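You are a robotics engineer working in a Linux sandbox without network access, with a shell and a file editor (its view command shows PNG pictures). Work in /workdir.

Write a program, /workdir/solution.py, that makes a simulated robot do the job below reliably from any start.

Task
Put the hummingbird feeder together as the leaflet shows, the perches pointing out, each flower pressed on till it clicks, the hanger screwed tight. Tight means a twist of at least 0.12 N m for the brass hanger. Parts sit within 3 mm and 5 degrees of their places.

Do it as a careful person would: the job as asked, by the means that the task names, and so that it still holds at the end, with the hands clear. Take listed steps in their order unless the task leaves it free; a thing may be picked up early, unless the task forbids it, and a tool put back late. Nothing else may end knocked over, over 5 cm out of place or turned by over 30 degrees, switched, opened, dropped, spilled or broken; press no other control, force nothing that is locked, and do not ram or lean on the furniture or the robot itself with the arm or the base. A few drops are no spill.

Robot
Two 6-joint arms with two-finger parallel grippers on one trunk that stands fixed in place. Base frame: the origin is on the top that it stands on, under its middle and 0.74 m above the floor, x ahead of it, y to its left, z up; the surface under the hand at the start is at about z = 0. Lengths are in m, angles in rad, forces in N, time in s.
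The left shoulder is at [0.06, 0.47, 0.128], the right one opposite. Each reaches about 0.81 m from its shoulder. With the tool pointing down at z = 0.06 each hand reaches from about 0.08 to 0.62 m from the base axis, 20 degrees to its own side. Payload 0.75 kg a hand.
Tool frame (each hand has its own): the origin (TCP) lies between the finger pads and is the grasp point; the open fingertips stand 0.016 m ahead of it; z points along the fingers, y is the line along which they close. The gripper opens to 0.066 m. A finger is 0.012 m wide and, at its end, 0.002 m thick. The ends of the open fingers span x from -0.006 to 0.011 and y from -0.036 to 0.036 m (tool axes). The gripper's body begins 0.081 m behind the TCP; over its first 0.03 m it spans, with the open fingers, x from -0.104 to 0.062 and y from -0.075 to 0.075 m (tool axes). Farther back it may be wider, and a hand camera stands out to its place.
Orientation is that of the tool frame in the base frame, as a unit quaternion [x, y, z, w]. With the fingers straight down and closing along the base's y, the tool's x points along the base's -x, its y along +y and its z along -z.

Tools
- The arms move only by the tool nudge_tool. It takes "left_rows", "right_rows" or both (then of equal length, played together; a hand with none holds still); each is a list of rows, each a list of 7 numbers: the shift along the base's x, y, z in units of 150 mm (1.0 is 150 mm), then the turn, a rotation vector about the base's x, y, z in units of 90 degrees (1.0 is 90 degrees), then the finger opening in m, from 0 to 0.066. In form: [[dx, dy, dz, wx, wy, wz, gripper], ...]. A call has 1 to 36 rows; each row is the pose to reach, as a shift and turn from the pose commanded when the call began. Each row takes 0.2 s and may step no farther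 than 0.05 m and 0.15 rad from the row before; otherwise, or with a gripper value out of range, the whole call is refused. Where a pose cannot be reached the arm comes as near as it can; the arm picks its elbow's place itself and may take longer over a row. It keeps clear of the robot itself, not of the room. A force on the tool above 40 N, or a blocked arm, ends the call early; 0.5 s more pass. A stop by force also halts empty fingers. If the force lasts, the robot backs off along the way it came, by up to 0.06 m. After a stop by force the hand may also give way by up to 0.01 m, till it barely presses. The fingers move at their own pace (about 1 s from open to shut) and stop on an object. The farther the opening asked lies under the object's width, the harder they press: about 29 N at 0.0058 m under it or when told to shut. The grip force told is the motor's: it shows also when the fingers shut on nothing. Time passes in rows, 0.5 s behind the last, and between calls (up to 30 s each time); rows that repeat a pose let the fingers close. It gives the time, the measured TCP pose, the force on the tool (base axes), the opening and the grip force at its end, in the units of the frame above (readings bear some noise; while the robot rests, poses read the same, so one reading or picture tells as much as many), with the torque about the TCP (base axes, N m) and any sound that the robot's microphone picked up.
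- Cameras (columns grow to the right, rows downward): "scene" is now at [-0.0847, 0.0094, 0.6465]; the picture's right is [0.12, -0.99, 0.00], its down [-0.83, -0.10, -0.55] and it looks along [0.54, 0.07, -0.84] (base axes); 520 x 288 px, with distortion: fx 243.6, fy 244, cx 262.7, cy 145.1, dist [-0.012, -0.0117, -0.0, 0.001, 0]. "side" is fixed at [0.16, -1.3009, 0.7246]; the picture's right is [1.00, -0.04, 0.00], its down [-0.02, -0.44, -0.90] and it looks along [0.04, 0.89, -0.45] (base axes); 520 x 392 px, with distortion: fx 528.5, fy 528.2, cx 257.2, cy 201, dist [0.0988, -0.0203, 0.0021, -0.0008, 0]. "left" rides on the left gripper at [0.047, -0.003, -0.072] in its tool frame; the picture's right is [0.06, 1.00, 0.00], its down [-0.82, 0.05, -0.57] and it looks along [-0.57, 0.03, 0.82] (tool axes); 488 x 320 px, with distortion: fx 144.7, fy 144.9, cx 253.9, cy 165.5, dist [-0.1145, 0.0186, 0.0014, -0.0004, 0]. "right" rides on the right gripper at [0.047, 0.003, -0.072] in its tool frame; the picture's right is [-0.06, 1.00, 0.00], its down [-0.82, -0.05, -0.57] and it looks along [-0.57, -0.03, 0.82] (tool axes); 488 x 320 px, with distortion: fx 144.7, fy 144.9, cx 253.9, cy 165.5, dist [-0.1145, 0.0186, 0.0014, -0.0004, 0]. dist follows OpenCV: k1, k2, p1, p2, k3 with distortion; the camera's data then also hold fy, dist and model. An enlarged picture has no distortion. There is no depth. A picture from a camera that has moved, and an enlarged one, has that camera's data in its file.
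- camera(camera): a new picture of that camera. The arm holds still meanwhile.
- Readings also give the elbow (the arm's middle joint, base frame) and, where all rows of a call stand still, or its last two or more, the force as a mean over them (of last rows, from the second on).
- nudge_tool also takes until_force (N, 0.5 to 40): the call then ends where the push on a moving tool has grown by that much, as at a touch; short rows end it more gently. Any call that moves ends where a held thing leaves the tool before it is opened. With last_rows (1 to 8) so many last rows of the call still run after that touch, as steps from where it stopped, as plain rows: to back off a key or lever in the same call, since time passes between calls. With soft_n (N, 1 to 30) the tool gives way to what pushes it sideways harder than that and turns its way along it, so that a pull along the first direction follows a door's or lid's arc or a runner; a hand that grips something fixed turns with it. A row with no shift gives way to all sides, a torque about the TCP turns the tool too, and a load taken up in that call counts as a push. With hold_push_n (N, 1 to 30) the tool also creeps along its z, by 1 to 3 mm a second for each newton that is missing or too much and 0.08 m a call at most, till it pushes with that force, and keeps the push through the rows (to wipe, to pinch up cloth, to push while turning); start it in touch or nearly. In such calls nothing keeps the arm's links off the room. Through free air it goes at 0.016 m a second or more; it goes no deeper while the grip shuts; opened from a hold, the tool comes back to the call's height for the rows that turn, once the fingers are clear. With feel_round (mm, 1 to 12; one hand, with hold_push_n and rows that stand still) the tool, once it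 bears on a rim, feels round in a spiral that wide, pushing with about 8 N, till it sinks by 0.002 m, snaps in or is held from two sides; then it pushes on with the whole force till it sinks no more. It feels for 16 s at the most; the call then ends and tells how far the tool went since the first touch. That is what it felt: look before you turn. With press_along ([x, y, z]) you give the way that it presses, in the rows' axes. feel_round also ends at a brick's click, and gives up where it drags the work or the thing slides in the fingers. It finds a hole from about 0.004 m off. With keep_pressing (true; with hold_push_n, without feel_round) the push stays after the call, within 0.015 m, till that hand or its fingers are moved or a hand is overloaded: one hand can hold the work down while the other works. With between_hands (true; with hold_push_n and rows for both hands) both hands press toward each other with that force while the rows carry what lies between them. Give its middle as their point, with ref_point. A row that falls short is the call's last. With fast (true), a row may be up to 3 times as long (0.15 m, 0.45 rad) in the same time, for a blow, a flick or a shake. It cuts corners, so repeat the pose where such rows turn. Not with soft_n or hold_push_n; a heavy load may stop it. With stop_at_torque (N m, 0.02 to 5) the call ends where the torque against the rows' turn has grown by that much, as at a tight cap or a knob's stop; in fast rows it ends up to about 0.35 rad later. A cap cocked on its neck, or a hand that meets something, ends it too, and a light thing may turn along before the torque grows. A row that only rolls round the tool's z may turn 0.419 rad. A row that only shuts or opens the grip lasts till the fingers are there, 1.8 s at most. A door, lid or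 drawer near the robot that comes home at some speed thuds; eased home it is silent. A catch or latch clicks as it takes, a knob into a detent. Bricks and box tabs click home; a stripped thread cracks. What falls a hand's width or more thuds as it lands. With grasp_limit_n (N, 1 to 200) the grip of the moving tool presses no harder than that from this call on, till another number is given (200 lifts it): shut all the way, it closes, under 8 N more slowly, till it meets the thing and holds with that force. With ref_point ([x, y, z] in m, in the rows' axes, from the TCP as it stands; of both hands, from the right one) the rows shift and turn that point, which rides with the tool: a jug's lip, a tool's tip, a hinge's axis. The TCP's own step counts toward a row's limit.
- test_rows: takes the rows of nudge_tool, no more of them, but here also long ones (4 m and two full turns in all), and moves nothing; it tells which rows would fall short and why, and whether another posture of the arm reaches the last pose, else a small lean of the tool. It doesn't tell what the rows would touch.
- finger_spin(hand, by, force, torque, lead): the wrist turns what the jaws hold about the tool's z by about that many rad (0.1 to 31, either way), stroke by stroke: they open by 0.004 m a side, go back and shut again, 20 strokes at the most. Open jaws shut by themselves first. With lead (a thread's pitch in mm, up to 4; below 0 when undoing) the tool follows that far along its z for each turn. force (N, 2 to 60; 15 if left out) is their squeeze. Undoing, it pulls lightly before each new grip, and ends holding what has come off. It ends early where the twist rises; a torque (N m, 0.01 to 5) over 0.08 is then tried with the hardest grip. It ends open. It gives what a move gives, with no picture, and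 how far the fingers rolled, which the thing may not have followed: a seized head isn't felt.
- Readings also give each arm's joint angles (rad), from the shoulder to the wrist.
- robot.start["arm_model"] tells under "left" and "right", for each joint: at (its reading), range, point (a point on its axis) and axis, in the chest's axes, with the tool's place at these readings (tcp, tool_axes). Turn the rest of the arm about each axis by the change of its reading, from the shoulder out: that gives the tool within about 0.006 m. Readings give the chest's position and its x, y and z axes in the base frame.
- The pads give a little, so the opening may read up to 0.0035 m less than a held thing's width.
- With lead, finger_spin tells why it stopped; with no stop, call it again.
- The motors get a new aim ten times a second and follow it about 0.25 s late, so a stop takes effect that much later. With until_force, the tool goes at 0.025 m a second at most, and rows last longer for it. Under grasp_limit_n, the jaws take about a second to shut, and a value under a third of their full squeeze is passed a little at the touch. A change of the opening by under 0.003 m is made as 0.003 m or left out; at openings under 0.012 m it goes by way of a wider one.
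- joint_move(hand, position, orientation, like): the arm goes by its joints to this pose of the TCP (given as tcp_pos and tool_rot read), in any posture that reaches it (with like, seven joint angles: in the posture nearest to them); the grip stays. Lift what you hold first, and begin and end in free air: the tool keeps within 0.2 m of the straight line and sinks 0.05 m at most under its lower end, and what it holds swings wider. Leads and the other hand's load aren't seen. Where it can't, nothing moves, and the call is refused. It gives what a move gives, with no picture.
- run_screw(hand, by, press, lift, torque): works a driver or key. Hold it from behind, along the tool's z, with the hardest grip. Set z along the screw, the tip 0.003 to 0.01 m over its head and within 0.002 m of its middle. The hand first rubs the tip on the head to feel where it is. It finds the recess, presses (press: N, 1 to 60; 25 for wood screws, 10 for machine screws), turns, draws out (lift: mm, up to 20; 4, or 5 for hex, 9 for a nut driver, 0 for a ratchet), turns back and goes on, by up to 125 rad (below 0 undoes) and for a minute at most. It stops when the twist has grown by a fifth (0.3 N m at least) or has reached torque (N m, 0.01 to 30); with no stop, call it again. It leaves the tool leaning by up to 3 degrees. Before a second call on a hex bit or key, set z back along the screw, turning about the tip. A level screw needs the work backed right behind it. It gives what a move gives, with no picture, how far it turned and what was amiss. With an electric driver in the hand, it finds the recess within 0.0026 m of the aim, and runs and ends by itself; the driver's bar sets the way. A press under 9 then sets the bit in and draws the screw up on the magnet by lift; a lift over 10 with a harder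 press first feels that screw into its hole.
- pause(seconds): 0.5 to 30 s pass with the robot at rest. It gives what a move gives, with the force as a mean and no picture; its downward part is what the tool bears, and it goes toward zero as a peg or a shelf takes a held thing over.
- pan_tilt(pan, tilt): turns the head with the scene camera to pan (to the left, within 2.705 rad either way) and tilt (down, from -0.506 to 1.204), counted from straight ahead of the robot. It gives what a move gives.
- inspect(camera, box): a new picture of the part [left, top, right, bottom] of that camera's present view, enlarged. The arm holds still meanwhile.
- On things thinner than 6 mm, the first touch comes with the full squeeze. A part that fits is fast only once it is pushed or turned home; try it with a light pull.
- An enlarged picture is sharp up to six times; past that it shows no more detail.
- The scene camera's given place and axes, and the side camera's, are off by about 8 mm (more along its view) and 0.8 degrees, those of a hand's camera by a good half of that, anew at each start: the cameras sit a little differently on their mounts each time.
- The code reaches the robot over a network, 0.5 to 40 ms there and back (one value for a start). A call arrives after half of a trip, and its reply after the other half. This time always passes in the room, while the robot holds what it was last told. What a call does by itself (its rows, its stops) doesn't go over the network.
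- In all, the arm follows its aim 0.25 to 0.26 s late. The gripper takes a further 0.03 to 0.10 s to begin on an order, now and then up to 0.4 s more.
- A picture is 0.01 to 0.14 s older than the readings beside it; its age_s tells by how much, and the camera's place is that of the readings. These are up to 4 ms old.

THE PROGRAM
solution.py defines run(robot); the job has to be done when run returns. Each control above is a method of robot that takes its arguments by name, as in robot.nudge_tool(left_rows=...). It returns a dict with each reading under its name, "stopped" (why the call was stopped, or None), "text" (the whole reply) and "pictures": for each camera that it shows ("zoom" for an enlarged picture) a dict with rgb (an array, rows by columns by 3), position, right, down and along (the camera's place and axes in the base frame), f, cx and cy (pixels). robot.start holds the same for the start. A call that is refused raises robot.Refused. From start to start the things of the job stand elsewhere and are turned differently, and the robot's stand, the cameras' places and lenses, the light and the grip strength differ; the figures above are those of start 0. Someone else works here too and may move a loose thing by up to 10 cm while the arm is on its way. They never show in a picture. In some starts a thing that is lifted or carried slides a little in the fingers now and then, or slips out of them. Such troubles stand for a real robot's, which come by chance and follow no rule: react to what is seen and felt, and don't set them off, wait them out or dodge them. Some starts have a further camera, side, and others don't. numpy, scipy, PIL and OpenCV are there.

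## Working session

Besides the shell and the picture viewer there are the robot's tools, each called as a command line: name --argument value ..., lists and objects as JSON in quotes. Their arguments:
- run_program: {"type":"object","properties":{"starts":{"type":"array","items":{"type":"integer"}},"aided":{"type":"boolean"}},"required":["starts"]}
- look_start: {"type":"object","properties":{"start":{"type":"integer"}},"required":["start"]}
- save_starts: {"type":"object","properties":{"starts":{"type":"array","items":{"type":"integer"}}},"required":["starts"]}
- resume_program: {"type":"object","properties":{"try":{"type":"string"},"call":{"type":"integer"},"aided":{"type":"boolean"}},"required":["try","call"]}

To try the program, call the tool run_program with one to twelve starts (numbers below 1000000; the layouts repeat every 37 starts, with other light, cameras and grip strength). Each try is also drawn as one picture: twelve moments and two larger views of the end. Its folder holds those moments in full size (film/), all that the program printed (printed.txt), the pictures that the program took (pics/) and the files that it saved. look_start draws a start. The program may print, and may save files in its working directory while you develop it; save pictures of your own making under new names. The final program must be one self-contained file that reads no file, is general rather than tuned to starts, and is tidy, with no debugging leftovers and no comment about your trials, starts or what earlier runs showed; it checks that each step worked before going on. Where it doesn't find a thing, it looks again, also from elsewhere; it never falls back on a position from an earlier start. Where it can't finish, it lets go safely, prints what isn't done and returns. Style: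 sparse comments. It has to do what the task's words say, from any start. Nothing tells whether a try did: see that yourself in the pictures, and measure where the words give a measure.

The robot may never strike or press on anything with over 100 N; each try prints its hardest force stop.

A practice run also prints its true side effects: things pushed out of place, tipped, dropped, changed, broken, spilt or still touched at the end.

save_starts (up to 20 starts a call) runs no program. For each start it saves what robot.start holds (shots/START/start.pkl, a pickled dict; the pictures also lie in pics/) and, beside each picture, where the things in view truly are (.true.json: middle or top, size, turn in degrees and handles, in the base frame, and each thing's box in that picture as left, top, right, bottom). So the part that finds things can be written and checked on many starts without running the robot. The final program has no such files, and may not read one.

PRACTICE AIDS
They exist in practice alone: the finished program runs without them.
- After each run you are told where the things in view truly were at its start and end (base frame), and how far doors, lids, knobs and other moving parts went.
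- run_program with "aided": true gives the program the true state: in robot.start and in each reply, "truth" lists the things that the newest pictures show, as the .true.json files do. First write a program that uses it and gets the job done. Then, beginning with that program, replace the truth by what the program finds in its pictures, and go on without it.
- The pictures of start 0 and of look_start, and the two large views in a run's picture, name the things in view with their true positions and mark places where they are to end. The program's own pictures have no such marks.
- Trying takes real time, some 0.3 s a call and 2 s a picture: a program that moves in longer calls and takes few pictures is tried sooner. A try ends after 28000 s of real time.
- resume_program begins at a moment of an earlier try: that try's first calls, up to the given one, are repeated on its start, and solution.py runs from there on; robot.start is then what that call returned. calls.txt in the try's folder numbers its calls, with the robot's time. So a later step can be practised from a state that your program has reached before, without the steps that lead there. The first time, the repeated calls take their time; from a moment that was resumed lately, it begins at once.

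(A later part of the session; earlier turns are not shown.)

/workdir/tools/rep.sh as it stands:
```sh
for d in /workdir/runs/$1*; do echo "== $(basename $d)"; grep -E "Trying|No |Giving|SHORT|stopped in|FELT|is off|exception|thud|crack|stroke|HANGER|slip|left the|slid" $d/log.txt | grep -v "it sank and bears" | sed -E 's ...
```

run_program --starts '[9,10,11,12,13,14,15,16]' --aided true

```text
start 9: the program crashed; ended at 901 s after 711 calls; force stops 0; side effects: none; picture: runs/039_start9/film.png
truly, at the start (base frame, m): nectar basin middle [0.349, 0.12, 0.047], turned -139.0 degrees; feeder perch middle [0.193, 0.293, 0.018], turned 90.0 degrees; feeder perch middle [0.191, 0.406, 0.018], turned 170.0 degrees; feeder perch middle [0.267, 0.296, 0.018], turned -81.0 degrees; feeder perch middle [0.468, 0.436, 0.017], turned -55.0 degrees; basin gasket middle [0.391, 0.314, 0.015], turned -90.0 degrees; feeder cover middle [0.38, -0.15, 0.027], turned -90.0 degrees; bee guard middle [0.311, -0.255, 0.023], turned -162.0 degrees; bee guard middle [0.261, -0.091, 0.023], turned 39.0 degrees; bee guard middle [0.4, -0.052, 0.023], turned 142.0 degrees; bee guard middle [0.265, -0.225, 0.024], turned -90.0 degrees; ant moat middle [0.355, 0.432, 0.023], turned -90.0 degrees; feeder flower middle [0.122, -0.084, 0.011], turned -18.0 degrees; feeder flower middle [0.197, 0.05, 0.011], turned 38.0 degrees; feeder flower middle [0.144, -0.261, 0.011], turned 33.0 degrees; feeder flower middle [0.223, -0.143, 0.021], turned -33.0 degrees
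truly, at the end (base frame, m): nectar basin middle [0.31, 0.109, 0.047], turned -159.0 degrees; feeder perch middle [0.398, 0.07, 0.016], turned -24.0 degrees; feeder perch middle [0.221, 0.148, 0.016], turned 156.0 degrees; feeder perch middle [0.271, 0.021, 0.016], turned -114.0 degrees; feeder perch middle [0.348, 0.198, 0.016], turned 66.0 degrees; basin gasket middle [0.31, 0.109, 0.027], turned -116.0 degrees; feeder cover middle [0.31, 0.11, 0.044], turned 21.0 degrees; bee guard middle [0.267, 0.127, 0.042], turned 28.0 degrees; bee guard middle [0.328, 0.151, 0.042], turned 78.0 degrees; bee guard middle [0.291, 0.068, 0.042], turned 153.0 degrees; bee guard middle [0.351, 0.091, 0.042], turned 139.0 degrees; ant moat middle [0.355, 0.432, 0.023], turned -90.0 degrees; feeder flower middle [0.352, 0.09, 0.049], turned -18.0 degrees; feeder flower middle [0.267, 0.128, 0.048], turned -81.0 degrees; feeder flower middle [0.144, -0.261, 0.011], turned 33.0 degrees; feeder flower middle [0.291, 0.067, 0.048], turned 117.0 degrees
No gasket sits well on the seat.
No gasket sits well on the seat.
Trying again: the cover does not go onto its seat
Trying again: the right arm finds no way to [344.  86.  98.]
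Trying again: the right arm finds no way to [346.  85.  97.]
Trying again: the right arm finds no way to [346.  85.  97.]
Trying again: the right arm finds no way to [346.  85.  97.]
Trying again: the right arm finds no way to [346.  85.  97.]
Trying again: the right arm finds no way to [346.  85.  98.]
Trying again: the right arm finds no way to [346.  85.  98.]
Trying again: the right arm finds no way to [346.  85.  97.]
Trying again: the right arm finds no way to [346.  85.  97.]
Trying again: the right arm finds no way to [346.  85.  97.]
too many troubles

start 10: the program crashed; ended at 1819 s after 1396 calls; force stops 0; side effects: hum hanger is still touched; picture: runs/039_start10/film.png
truly, at the start (base frame, m): nectar basin middle [0.279, 0.02, 0.047], turned -95.0 degrees; feeder perch middle [0.176, 0.26, 0.018], turned 142.0 degrees; feeder perch middle [0.193, 0.333, 0.018], turned 90.0 degrees; feeder perch middle [0.25, 0.278, 0.018], turned 88.0 degrees; feeder perch middle [0.259, 0.367, 0.018], turned -108.0 degrees; basin gasket middle [0.391, 0.264, 0.015], turned -90.0 degrees; feeder cover middle [0.374, -0.206, 0.027], turned -89.0 degrees; bee guard middle [0.381, -0.105, 0.023], turned -81.0 degrees; bee guard middle [0.423, -0.076, 0.013], turned 17.0 degrees; bee guard middle [0.318, -0.303, 0.023], turned 14.0 degrees; bee guard middle [0.345, -0.081, 0.007], turned 1.0 degrees; ant moat middle [0.355, 0.382, 0.023], turned -90.0 degrees; feeder flower middle [0.138, -0.179, 0.014], turned 147.0 degrees; feeder flower middle [0.15, -0.024, 0.011], turned -14.0 degrees; feeder flower middle [0.116, -0.271, 0.011], turned 38.0 degrees; feeder flower middle [0.212, -0.243, 0.021], turned -79.0 degrees
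truly, at the end (base frame, m): nectar basin middle [0.278, 0.039, 0.047], turned -74.0 degrees; feeder perch middle [0.194, 0.085, 0.016], turned 151.0 degrees; feeder perch middle [0.363, -0.008, 0.016], turned -27.0 degrees; feeder perch middle [0.326, 0.123, 0.016], turned 61.0 degrees; feeder perch middle [0.232, -0.045, 0.016], turned -119.0 degrees; basin gasket middle [0.279, 0.038, 0.027], turned 169.0 degrees; feeder cover middle [0.278, 0.039, 0.044], turned -74.0 degrees; bee guard middle [0.238, 0.06, 0.042], turned -74.0 degrees; bee guard middle [0.256, -0.001, 0.042], turned 136.0 degrees; bee guard middle [0.318, 0.017, 0.042], turned -83.0 degrees; bee guard middle [0.301, 0.079, 0.042], turned 23.0 degrees; ant moat middle [0.278, 0.039, 0.073], turned -94.0 degrees; feeder flower middle [0.256, -0.001, 0.048], turned 78.0 degrees; feeder flower middle [0.238, 0.061, 0.048], turned -113.0 degrees; feeder flower middle [0.301, 0.079, 0.048], turned -161.0 degrees; feeder flower middle [0.319, 0.017, 0.048], turned 145.0 degrees
Trying again: the views of the left hand do not agree
No bee guard sits well on the seat.
No hanger sits well on the seat.
Trying again: the right arm was stopped: stopped in row 3 (right hand): the held thing left the tool; the commanded pose is now the measured one
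too many troubles

start 11: the program ran to its end; ended at 1187 s after 931 calls; force stops 0; side effects: none; picture: runs/039_start11/film.png
truly, at the start (base frame, m): nectar basin middle [0.312, 0.002, 0.047], turned 175.0 degrees; feeder perch middle [0.171, 0.189, 0.018], turned -151.0 degrees; feeder perch middle [0.21, 0.354, 0.018], turned 12.0 degrees; feeder perch middle [0.268, 0.193, 0.018], turned 90.0 degrees; feeder perch middle [0.228, 0.275, 0.018], turned 179.0 degrees; basin gasket middle [0.391, 0.214, 0.015], turned -90.0 degrees; feeder cover middle [0.38, -0.25, 0.027], turned -90.0 degrees; bee guard middle [0.24, -0.161, 0.023], turned 110.0 degrees; bee guard middle [0.257, -0.127, 0.013], turned 134.0 degrees; bee guard middle [0.307, -0.35, 0.023], turned 72.0 degrees; bee guard middle [0.336, -0.108, 0.013], turned 146.0 degrees; ant moat middle [0.283, 0.354, 0.023], turned -84.0 degrees; feeder flower middle [0.125, -0.186, 0.011], turned 160.0 degrees; feeder flower middle [0.101, -0.122, 0.011], turned -71.0 degrees; feeder flower middle [0.173, -0.273, 0.021], turned -104.0 degrees; feeder flower middle [0.105, -0.26, 0.011], turned 92.0 degrees
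truly, at the end (base frame, m): nectar basin middle [0.202, 0.016, 0.047], turned 171.0 degrees; feeder perch middle [0.259, -0.062, 0.016], turned -54.0 degrees; feeder perch middle [0.146, 0.094, 0.016], turned 126.0 degrees; feeder perch middle [0.28, 0.072, 0.016], turned 36.0 degrees; feeder perch middle [0.124, -0.041, 0.016], turned -144.0 degrees; basin gasket middle [0.201, 0.016, 0.027], turned 151.0 degrees; feeder cover middle [0.201, 0.016, 0.043], turned -100.0 degrees; bee guard middle [0.228, -0.021, 0.042], turned 21.0 degrees; bee guard middle [0.165, -0.011, 0.042], turned -91.0 degrees; bee guard middle [0.239, 0.042, 0.042], turned 70.0 degrees; bee guard middle [0.175, 0.052, 0.042], turned -35.0 degrees; ant moat middle [0.201, 0.016, 0.073], turned -80.0 degrees; feeder flower middle [0.175, 0.053, 0.048], turned 168.0 degrees; feeder flower middle [0.229, -0.021, 0.048], turned 180.0 degrees; feeder flower middle [0.165, -0.011, 0.048], turned 15.0 degrees; feeder flower middle [0.239, 0.043, 0.048], turned 54.0 degrees
No cover sits well on the seat.
Done: the feeder is together and the hanger is tight.
RESULT real 1887 s

start 12: the program crashed; ended at 1261 s after 1024 calls; force stops 0; side effects: hum moat is still touched; picture: runs/039_start12/film.png
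truly, at the start (base frame, m): nectar basin middle [0.299, -0.012, 0.047], turned -79.0 degrees; feeder perch middle [0.267, 0.2, 0.018], turned -172.0 degrees; feeder perch middle [0.176, 0.195, 0.018], turned -47.0 degrees; feeder perch middle [0.258, 0.127, 0.014], turned -67.0 degrees; feeder perch middle [0.193, 0.292, 0.018], turned -147.0 degrees; basin gasket middle [0.391, 0.214, 0.015], turned -90.0 degrees; feeder cover middle [0.38, -0.25, 0.027], turned -90.0 degrees; bee guard middle [0.284, -0.326, 0.023], turned 89.0 degrees; bee guard middle [0.401, -0.151, 0.023], turned 73.0 degrees; bee guard middle [0.283, -0.244, 0.023], turned 156.0 degrees; bee guard middle [0.363, -0.132, 0.013], turned -48.0 degrees; ant moat middle [0.341, 0.34, 0.023], turned 80.0 degrees; feeder flower middle [0.129, -0.149, 0.011], turned 52.0 degrees; feeder flower middle [0.132, -0.209, 0.011], turned -14.0 degrees; feeder flower middle [0.141, -0.337, 0.011], turned -5.0 degrees; feeder flower middle [0.231, -0.296, 0.021], turned 21.0 degrees
truly, at the end (base frame, m): nectar basin middle [0.222, 0.007, 0.047], turned -90.0 degrees; feeder perch middle [0.291, -0.06, 0.016], turned -45.0 degrees; feeder perch middle [0.154, 0.076, 0.016], turned 134.0 degrees; feeder perch middle [0.29, 0.076, 0.016], turned 46.0 degrees; feeder perch middle [0.154, -0.061, 0.016], turned -135.0 degrees; basin gasket middle [0.221, 0.008, 0.027], turned 166.0 degrees; feeder cover middle [0.222, 0.008, 0.044], turned -90.0 degrees; bee guard middle [0.189, -0.025, 0.042], turned -80.0 degrees; bee guard middle [0.189, 0.04, 0.042], turned 150.0 degrees; bee guard middle [0.255, -0.025, 0.042], turned 98.0 degrees; bee guard middle [0.254, 0.041, 0.042], turned -58.0 degrees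; ant moat middle [0.269, 0.559, 0.186], turned 111.0 degrees; feeder flower middle [0.254, -0.025, 0.048], turned -27.0 degrees; feeder flower middle [0.189, 0.04, 0.048], turned 81.0 degrees; feeder flower middle [0.254, 0.04, 0.048], turned -53.0 degrees; feeder flower middle [0.189, -0.025, 0.048], turned 141.0 degrees
Trying again: the views of the left hand do not agree
Trying again: the perch does not go onto its seat
Trying again: the perch does not go onto its seat
No ant moat sits well on the seat.
Trying again: no ant moat is in sight
Trying again: no ant moat is in sight
Trying again: no ant moat is in sight
Trying again: no ant moat is in sight
Trying again: no ant moat is in sight
Trying again: no ant moat is in sight
Trying again: no ant moat is in sight
Trying again: no ant moat is in sight
Trying again: no ant moat is in sight
too many troubles

start 13: the program ran to its end; ended at 1692 s after 1234 calls; force stops 0; side effects: none; picture: runs/039_start13/film.png
truly, at the start (base frame, m): nectar basin middle [0.314, 0.118, 0.047], turned 156.0 degrees; feeder perch middle [0.193, 0.293, 0.018], turned 90.0 degrees; feeder perch middle [0.204, 0.437, 0.018], turned 4.0 degrees; feeder perch middle [0.264, 0.311, 0.018], turned 81.0 degrees; feeder perch middle [0.268, 0.383, 0.018], turned 90.0 degrees; basin gasket middle [0.391, 0.314, 0.015], turned -90.0 degrees; feeder cover middle [0.38, -0.15, 0.027], turned -90.0 degrees; bee guard middle [0.276, -0.051, 0.023], turned 67.0 degrees; bee guard middle [0.4, -0.034, 0.013], turned -83.0 degrees; bee guard middle [0.476, -0.134, 0.013], turned 111.0 degrees; bee guard middle [0.263, -0.243, 0.023], turned -123.0 degrees; ant moat middle [0.273, 0.452, 0.023], turned -72.0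 degrees; feeder flower middle [0.145, 0.01, 0.011], turned 89.0 degrees; feeder flower middle [0.223, -0.021, 0.011], turned 134.0 degrees; feeder flower middle [0.119, -0.136, 0.011], turned 115.0 degrees; feeder flower middle [0.114, -0.22, 0.011], turned 81.0 degrees
truly, at the end (base frame, m): nectar basin middle [0.298, 0.087, 0.047], turned 126.0 degrees; feeder perch middle [0.202, 0.103, 0.016], turned 170.0 degrees; feeder perch middle [0.314, 0.182, 0.016], turned 80.0 degrees; feeder perch middle [0.392, 0.071, 0.016], turned -12.0 degrees; feeder perch middle [0.282, -0.008, 0.016], turned -99.0 degrees; basin gasket middle [0.297, 0.088, 0.027], turned 177.0 degrees; feeder cover middle [0.298, 0.088, 0.043], turned 36.0 degrees; bee guard middle [0.343, 0.08, 0.042], turned -82.0 degrees; bee guard middle [0.252, 0.095, 0.042], turned 3.0 degrees; bee guard middle [0.305, 0.133, 0.042], turned -99.0 degrees; bee guard middle [0.29, 0.043, 0.042], turned 96.0 degrees; ant moat middle [0.298, 0.088, 0.073], turned -81.0 degrees; feeder flower middle [0.252, 0.095, 0.048], turned 9.0 degrees; feeder flower middle [0.29, 0.042, 0.048], turned 96.0 degrees; feeder flower middle [0.343, 0.08, 0.048], turned -55.0 degrees; feeder flower middle [0.305, 0.133, 0.048], turned -129.0 degrees
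Trying again: the gasket sits badly in the fingers
Trying again: the cover does not go onto its seat
No bee guard sits well on the seat.
Trying again: the perch does not go onto its seat
Done: the feeder is together and the hanger is tight.
RESULT real 2823 s

start 14: the program ran to its end; ended at 1113 s after 929 calls; force stops 0; side effects: none; picture: runs/039_start14/film.png
truly, at the start (base frame, m): nectar basin middle [0.21, 0.025, 0.047], turned 159.0 degrees; feeder perch middle [0.16, 0.181, 0.017], turned 49.0 degrees; feeder perch middle [0.166, 0.324, 0.018], turned -165.0 degrees; feeder perch middle [0.268, 0.193, 0.018], turned 90.0 degrees; feeder perch middle [0.268, 0.283, 0.018], turned 90.0 degrees; basin gasket middle [0.391, 0.214, 0.015], turned -90.0 degrees; feeder cover middle [0.43, -0.304, 0.026], turned 91.0 degrees; bee guard middle [0.301, -0.349, 0.023], turned -175.0 degrees; bee guard middle [0.242, -0.181, 0.023], turned -64.0 degrees; bee guard middle [0.374, -0.144, 0.023], turned -137.0 degrees; bee guard middle [0.431, -0.141, 0.023], turned -102.0 degrees; ant moat middle [0.375, 0.352, 0.023], turned 16.0 degrees; feeder flower middle [0.228, -0.124, 0.011], turned -125.0 degrees; feeder flower middle [0.153, -0.137, 0.011], turned 28.0 degrees; feeder flower middle [0.099, -0.26, 0.011], turned 81.0 degrees; feeder flower middle [0.138, -0.352, 0.011], turned 41.0 degrees
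truly, at the end (base frame, m): nectar basin middle [0.18, 0.006, 0.047], turned 179.0 degrees; feeder perch middle [0.25, 0.073, 0.016], turned 44.0 degrees; feeder perch middle [0.113, 0.075, 0.016], turned 134.0 degrees; feeder perch middle [0.111, -0.061, 0.016], turned -136.0 degrees; feeder perch middle [0.247, -0.063, 0.016], turned -46.0 degrees; basin gasket middle [0.18, 0.006, 0.027], turned 149.0 degrees; feeder cover middle [0.18, 0.007, 0.043], turned 89.0 degrees; bee guard middle [0.213, 0.037, 0.042], turned -178.0 degrees; bee guard middle [0.212, -0.027, 0.042], turned -130.0 degrees; bee guard middle [0.149, 0.039, 0.042], turned -85.0 degrees; bee guard middle [0.148, -0.026, 0.042], turned 60.0 degrees; ant moat middle [0.18, 0.006, 0.073], turned 14.0 degrees; feeder flower middle [0.147, -0.026, 0.048], turned -4.0 degrees; feeder flower middle [0.148, 0.039, 0.048], turned 32.0 degrees; feeder flower middle [0.212, -0.027, 0.048], turned -28.0 degrees; feeder flower middle [0.213, 0.038, 0.048], turned -13.0 degrees
Trying again: the perch is not where it was
Trying again: the perch does not go onto its seat
Done: the feeder is together and the hanger is tight.
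RESULT real 1760 s

start 15: the program ran to its end; ended at 1422 s after 1059 calls; force stops 0; side effects: none; picture: runs/039_start15/film.png
truly, at the start (base frame, m): nectar basin middle [0.24, 0.069, 0.047], turned 97.0 degrees; feeder perch middle [0.165, 0.279, 0.018], turned 140.0 degrees; feeder perch middle [0.158, 0.352, 0.015], turned 71.0 degrees; feeder perch middle [0.24, 0.271, 0.018], turned 13.0 degrees; feeder perch middle [0.38, 0.376, 0.018], turned 77.0 degrees; basin gasket middle [0.391, 0.264, 0.015], turned -90.0 degrees; feeder cover middle [0.38, -0.2, 0.027], turned -90.0 degrees; bee guard middle [0.362, -0.302, 0.023], turned -110.0 degrees; bee guard middle [0.282, -0.142, 0.023], turned 144.0 degrees; bee guard middle [0.477, -0.212, 0.013], turned 101.0 degrees; bee guard middle [0.315, -0.301, 0.023], turned -157.0 degrees; ant moat middle [0.282, 0.402, 0.023], turned -24.0 degrees; feeder flower middle [0.186, -0.057, 0.011], turned -124.0 degrees; feeder flower middle [0.191, -0.126, 0.021], turned -110.0 degrees; feeder flower middle [0.145, -0.305, 0.014], turned 111.0 degrees; feeder flower middle [0.127, -0.206, 0.011], turned 54.0 degrees
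truly, at the end (base frame, m): nectar basin middle [0.196, 0.043, 0.047], turned 69.0 degrees; feeder perch middle [0.108, 0.004, 0.016], turned -156.0 degrees; feeder perch middle [0.284, 0.082, 0.016], turned 24.0 degrees; feeder perch middle [0.236, -0.045, 0.016], turned -66.0 degrees; feeder perch middle [0.157, 0.131, 0.016], turned 114.0 degrees; basin gasket middle [0.195, 0.043, 0.027], turned 145.0 degrees; feeder cover middle [0.197, 0.043, 0.043], turned 159.0 degrees; bee guard middle [0.154, 0.024, 0.042], turned -116.0 degrees; bee guard middle [0.177, 0.084, 0.042], turned -111.0 degrees; bee guard middle [0.215, 0.001, 0.042], turned 127.0 degrees; bee guard middle [0.238, 0.061, 0.042], turned 111.0 degrees; ant moat middle [0.196, 0.043, 0.073], turned -54.0 degrees; feeder flower middle [0.238, 0.061, 0.048], turned 18.0 degrees; feeder flower middle [0.154, 0.024, 0.048], turned 3.0 degrees; feeder flower middle [0.215, 0.001, 0.048], turned 18.0 degrees; feeder flower middle [0.177, 0.085, 0.048], turned 102.0 degrees
Trying again: the views of the left hand do not agree
Trying again: the right arm finds no way to [  70. -296.  185.]
Trying again: the cover does not go onto its seat
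Trying again: the cover does not go onto its seat
Done: the feeder is together and the hanger is tight.
RESULT real 2265 s

start 16: the program ran to its end; ended at 1145 s after 882 calls; force stops 0; side effects: none; picture: runs/039_start16/film.png
truly, at the start (base frame, m): nectar basin middle [0.291, 0.003, 0.047], turned 171.0 degrees; feeder perch middle [0.179, 0.353, 0.018], turned -145.0 degrees; feeder perch middle [0.189, 0.213, 0.018], turned -67.0 degrees; feeder perch middle [0.268, 0.193, 0.018], turned 90.0 degrees; feeder perch middle [0.284, 0.338, 0.018], turned 88.0 degrees; basin gasket middle [0.391, 0.214, 0.015], turned -90.0 degrees; feeder cover middle [0.453, -0.314, 0.024], turned 82.0 degrees; bee guard middle [0.353, -0.189, 0.023], turned 143.0 degrees; bee guard middle [0.421, -0.19, 0.023], turned -154.0 degrees; bee guard middle [0.265, -0.275, 0.024], turned -90.0 degrees; bee guard middle [0.303, -0.145, 0.023], turned 78.0 degrees; ant moat middle [0.398, 0.347, 0.023], turned 121.0 degrees; feeder flower middle [0.141, -0.186, 0.014], turned -79.0 degrees; feeder flower middle [0.101, -0.199, 0.011], turned 113.0 degrees; feeder flower middle [0.119, -0.326, 0.011], turned 102.0 degrees; feeder flower middle [0.177, -0.38, 0.011], turned 96.0 degrees
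truly, at the end (base frame, m): nectar basin middle [0.214, -0.018, 0.047], turned -176.0 degrees; feeder perch middle [0.286, -0.082, 0.016], turned -41.0 degrees; feeder perch middle [0.277, 0.054, 0.016], turned 49.0 degrees; feeder perch middle [0.151, -0.091, 0.016], turned -131.0 degrees; feeder perch middle [0.141, 0.045, 0.016], turned 139.0 degrees; basin gasket middle [0.214, -0.019, 0.027], turned -56.0 degrees; feeder cover middle [0.214, -0.018, 0.043], turned 94.0 degrees; bee guard middle [0.184, -0.053, 0.042], turned -56.0 degrees; bee guard middle [0.179, 0.012, 0.042], turned -56.0 degrees; bee guard middle [0.248, -0.048, 0.042], turned -151.0 degrees; bee guard middle [0.244, 0.016, 0.042], turned 82.0 degrees; ant moat middle [0.213, -0.017, 0.073], turned 124.0 degrees; feeder flower middle [0.248, -0.048, 0.048], turned -86.0 degrees; feeder flower middle [0.183, -0.053, 0.048], turned -146.0 degrees; feeder flower middle [0.179, 0.012, 0.048], turned 154.0 degrees; feeder flower middle [0.244, 0.016, 0.048], turned 64.0 degrees
Trying again: the views of the left hand do not agree
Done: the feeder is together and the hanger is tight.
RESULT real 1767 s
```

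```bash
cd /workdir
for s in 9 10 12; do sh tools/rep.sh 039_start$s 200 | uniq | cut -c1-200 | awk '!(/Trying again: (the right arm finds|no ant)/ && n++>0)'; done
```

```text
== 039_start9
No gasket sits well on the seat.
Trying again: the cover does not go onto its seat
[ 389   480]   lower .. ![ 0.3  0.5 23.5]F5 FELT[-1.3  0.8 -1. ] gap 30.6
[ 520   658]   lower .. ![ 0.7  0.3 14.1]F4 FELT[1.6 2.  1.2] gap 13.4
[ 557   703]   lower .. ![ 0.9 -1.8 16.6]F12 FELT[-0.4 -0.8  1.3] gap 31.4
Trying again: the right arm finds no way to [344.  86.  98.]
== 039_start10
Trying again: the views of the left hand do not agree
[ 180   233]   lower .. ![ 1.7 -3.2 14.4]F12 FELT[ 4.9 -0.5  0.9] gap 14.0
[ 403   500]   lower .. ![ 1.5  1.7 17.8]F10 FELT[-1.  -4.1  2.1] gap 13.3
[ 434   548]   lower .. ![ 0.6  2.7 17. ]F11 FELT[0.9 7.7 8.4] gap 13.4
No bee guard sits well on the seat.
[ 529   681]   lower .. ![ 0.5  0.4 15.5]F6 FELT[ 2.2 -0.   2.1] gap 13.4
[ 567   729]   lower .. ![-0.3  1.6 16.4]F6 FELT[-0.8  0.2  2.5] gap 32.8
[ 670   861]   lower .. ![-0.6  0.  16.8]F4 FELT[-0.4 -0.3  1.5] gap 31.4
[ 776  1017]   lower .. ![1.1 0.3 7. ]F10 FELT[ 6.8 -4.4  0.1] gap 23.5
No hanger sits well on the seat.
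[1395  1818]    >> nudge_tool stopped in row 3 (right hand): the held thing left the tool; the commanded pose is now the measured one
[1396  1819]    SHORT stopped in row 3 (ri wanted [ 71.6  22.5 195.9  -4.5  99.9   1.9] q [ 71.2  21.5 194.6  -4.6 100.3   2.4] slack 204
Trying again: the right arm was stopped: stopped in row 3 (right hand): the held thing left the tool; the commanded pose is now the measured one
== 039_start12
Trying again: the views of the left hand do not agree
Trying again: the perch does not go onto its seat
[ 626   750]   lower .. ![ 0.4  1.  18.1]F11 FELT[ 1.2 -1.1  2.6] gap 31.4
No ant moat sits well on the seat.
Trying again: no ant moat is in sight
```

```bash
cd /workdir && awk '/CHECKPOINT flower/,0' runs/039_start12/log.txt | head -24 | cut -c1-300
```

```text
[ 686   821] CHECKPOINT flower call 686 t 821.2
[ 691   821]   feeder #163 score 0.93/0.83 share 1.00 [222.7   6.   -8.5] tilt 1@12 yaw -44
[ 691   821] survey #164
[ 695   827] identify ant moat #165 #166 score 0.97/0.99 share 1.00 [342.  339.5  11.5] tilt 0@-76 yaw 0 TRUE [341. 340.  23.] [0.01, 0.035] 0
[ 695   827]   grasp left lay width 16 pitch 0 tilt 0 side 149 skew [0. 0. 0.] tests 13
[ 697   830]   follow ant moat #167 score 0.95/0.96 share 0.91 [-0.3 -0.1 -0.  -0.  -0.2 -0.9]
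[ 704   837]   picked gap 14.7 force 32.6
[ 704   837]   vantage [ 21.4 -13.   56. ] tilt 0 side 149 at [221.6   4.9  90.4]
[ 706   840]   held #168 score 0.71/0.82 share 0.62 hold moved [-0.   0.1 -0.1] [-0.3 -0.2  4. ]
[ 707   840]   feeder #169 score 0.89/0.88 share 0.67 [ 3.8  3.  -1.6  0.4 -0.1  1.7]
[ 715   848]   lower [-0.2 -0.6 35.8] [-0.3 -0.4 35.4] [ 0.5  0.6 33.6] [ 0.7  0.5 36.3] [-0.5 -0.3 38.5] ![ 0.7  0.2 34.1]F3 ![ 0.2  0.6 29. ]F2
[ 723   857]   seat ![ 0.3 -0.3 27.5]F3 ![ 0.2 -0.  20.7]F2 ![-0.2  0.3 14.3]F2 ![ 0.1 -0.1  9.2]F3 ![-0.4  0.9  2.9]F2 ![-0.4  0.9  2.2]F8 ![-0.4  0.6  2.1]F14 ![-0.4  0.7  2. ]F19
[ 727   866]   feeder #170 score 0.82/0.71 share 0.61 [-1.   0.9  0.6 -0.   0.3 -0.1]
[ 727   866]   follow ant moat #171 score 0.08/0.22 share 0.85 [  4.1 -13.7   0.4  -1.7   0.1   0.4]
No ant moat sits well on the seat.
[ 727   866]   confirm ant moat False real 1159
[ 731   872] identify ant moat #172 #173 NONE
[ 731   872] no guess ant moat [270.6 -85.5] #174
[ 737   876]   feeder #175 score 0.92/0.84 share 1.00 [222.8   7.5  -8.8] tilt 0@8 yaw -44
[ 737   876] survey #176
[ 741   882] no guess ant moat [229.9 191.4] #177
[ 743   884] no guess ant moat [205.9 245.4] #178
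[ 747   889] no guess ant moat [443.4 289.9] #179
[ 749   891] no guess ant moat [477.9 244.9] #180
```

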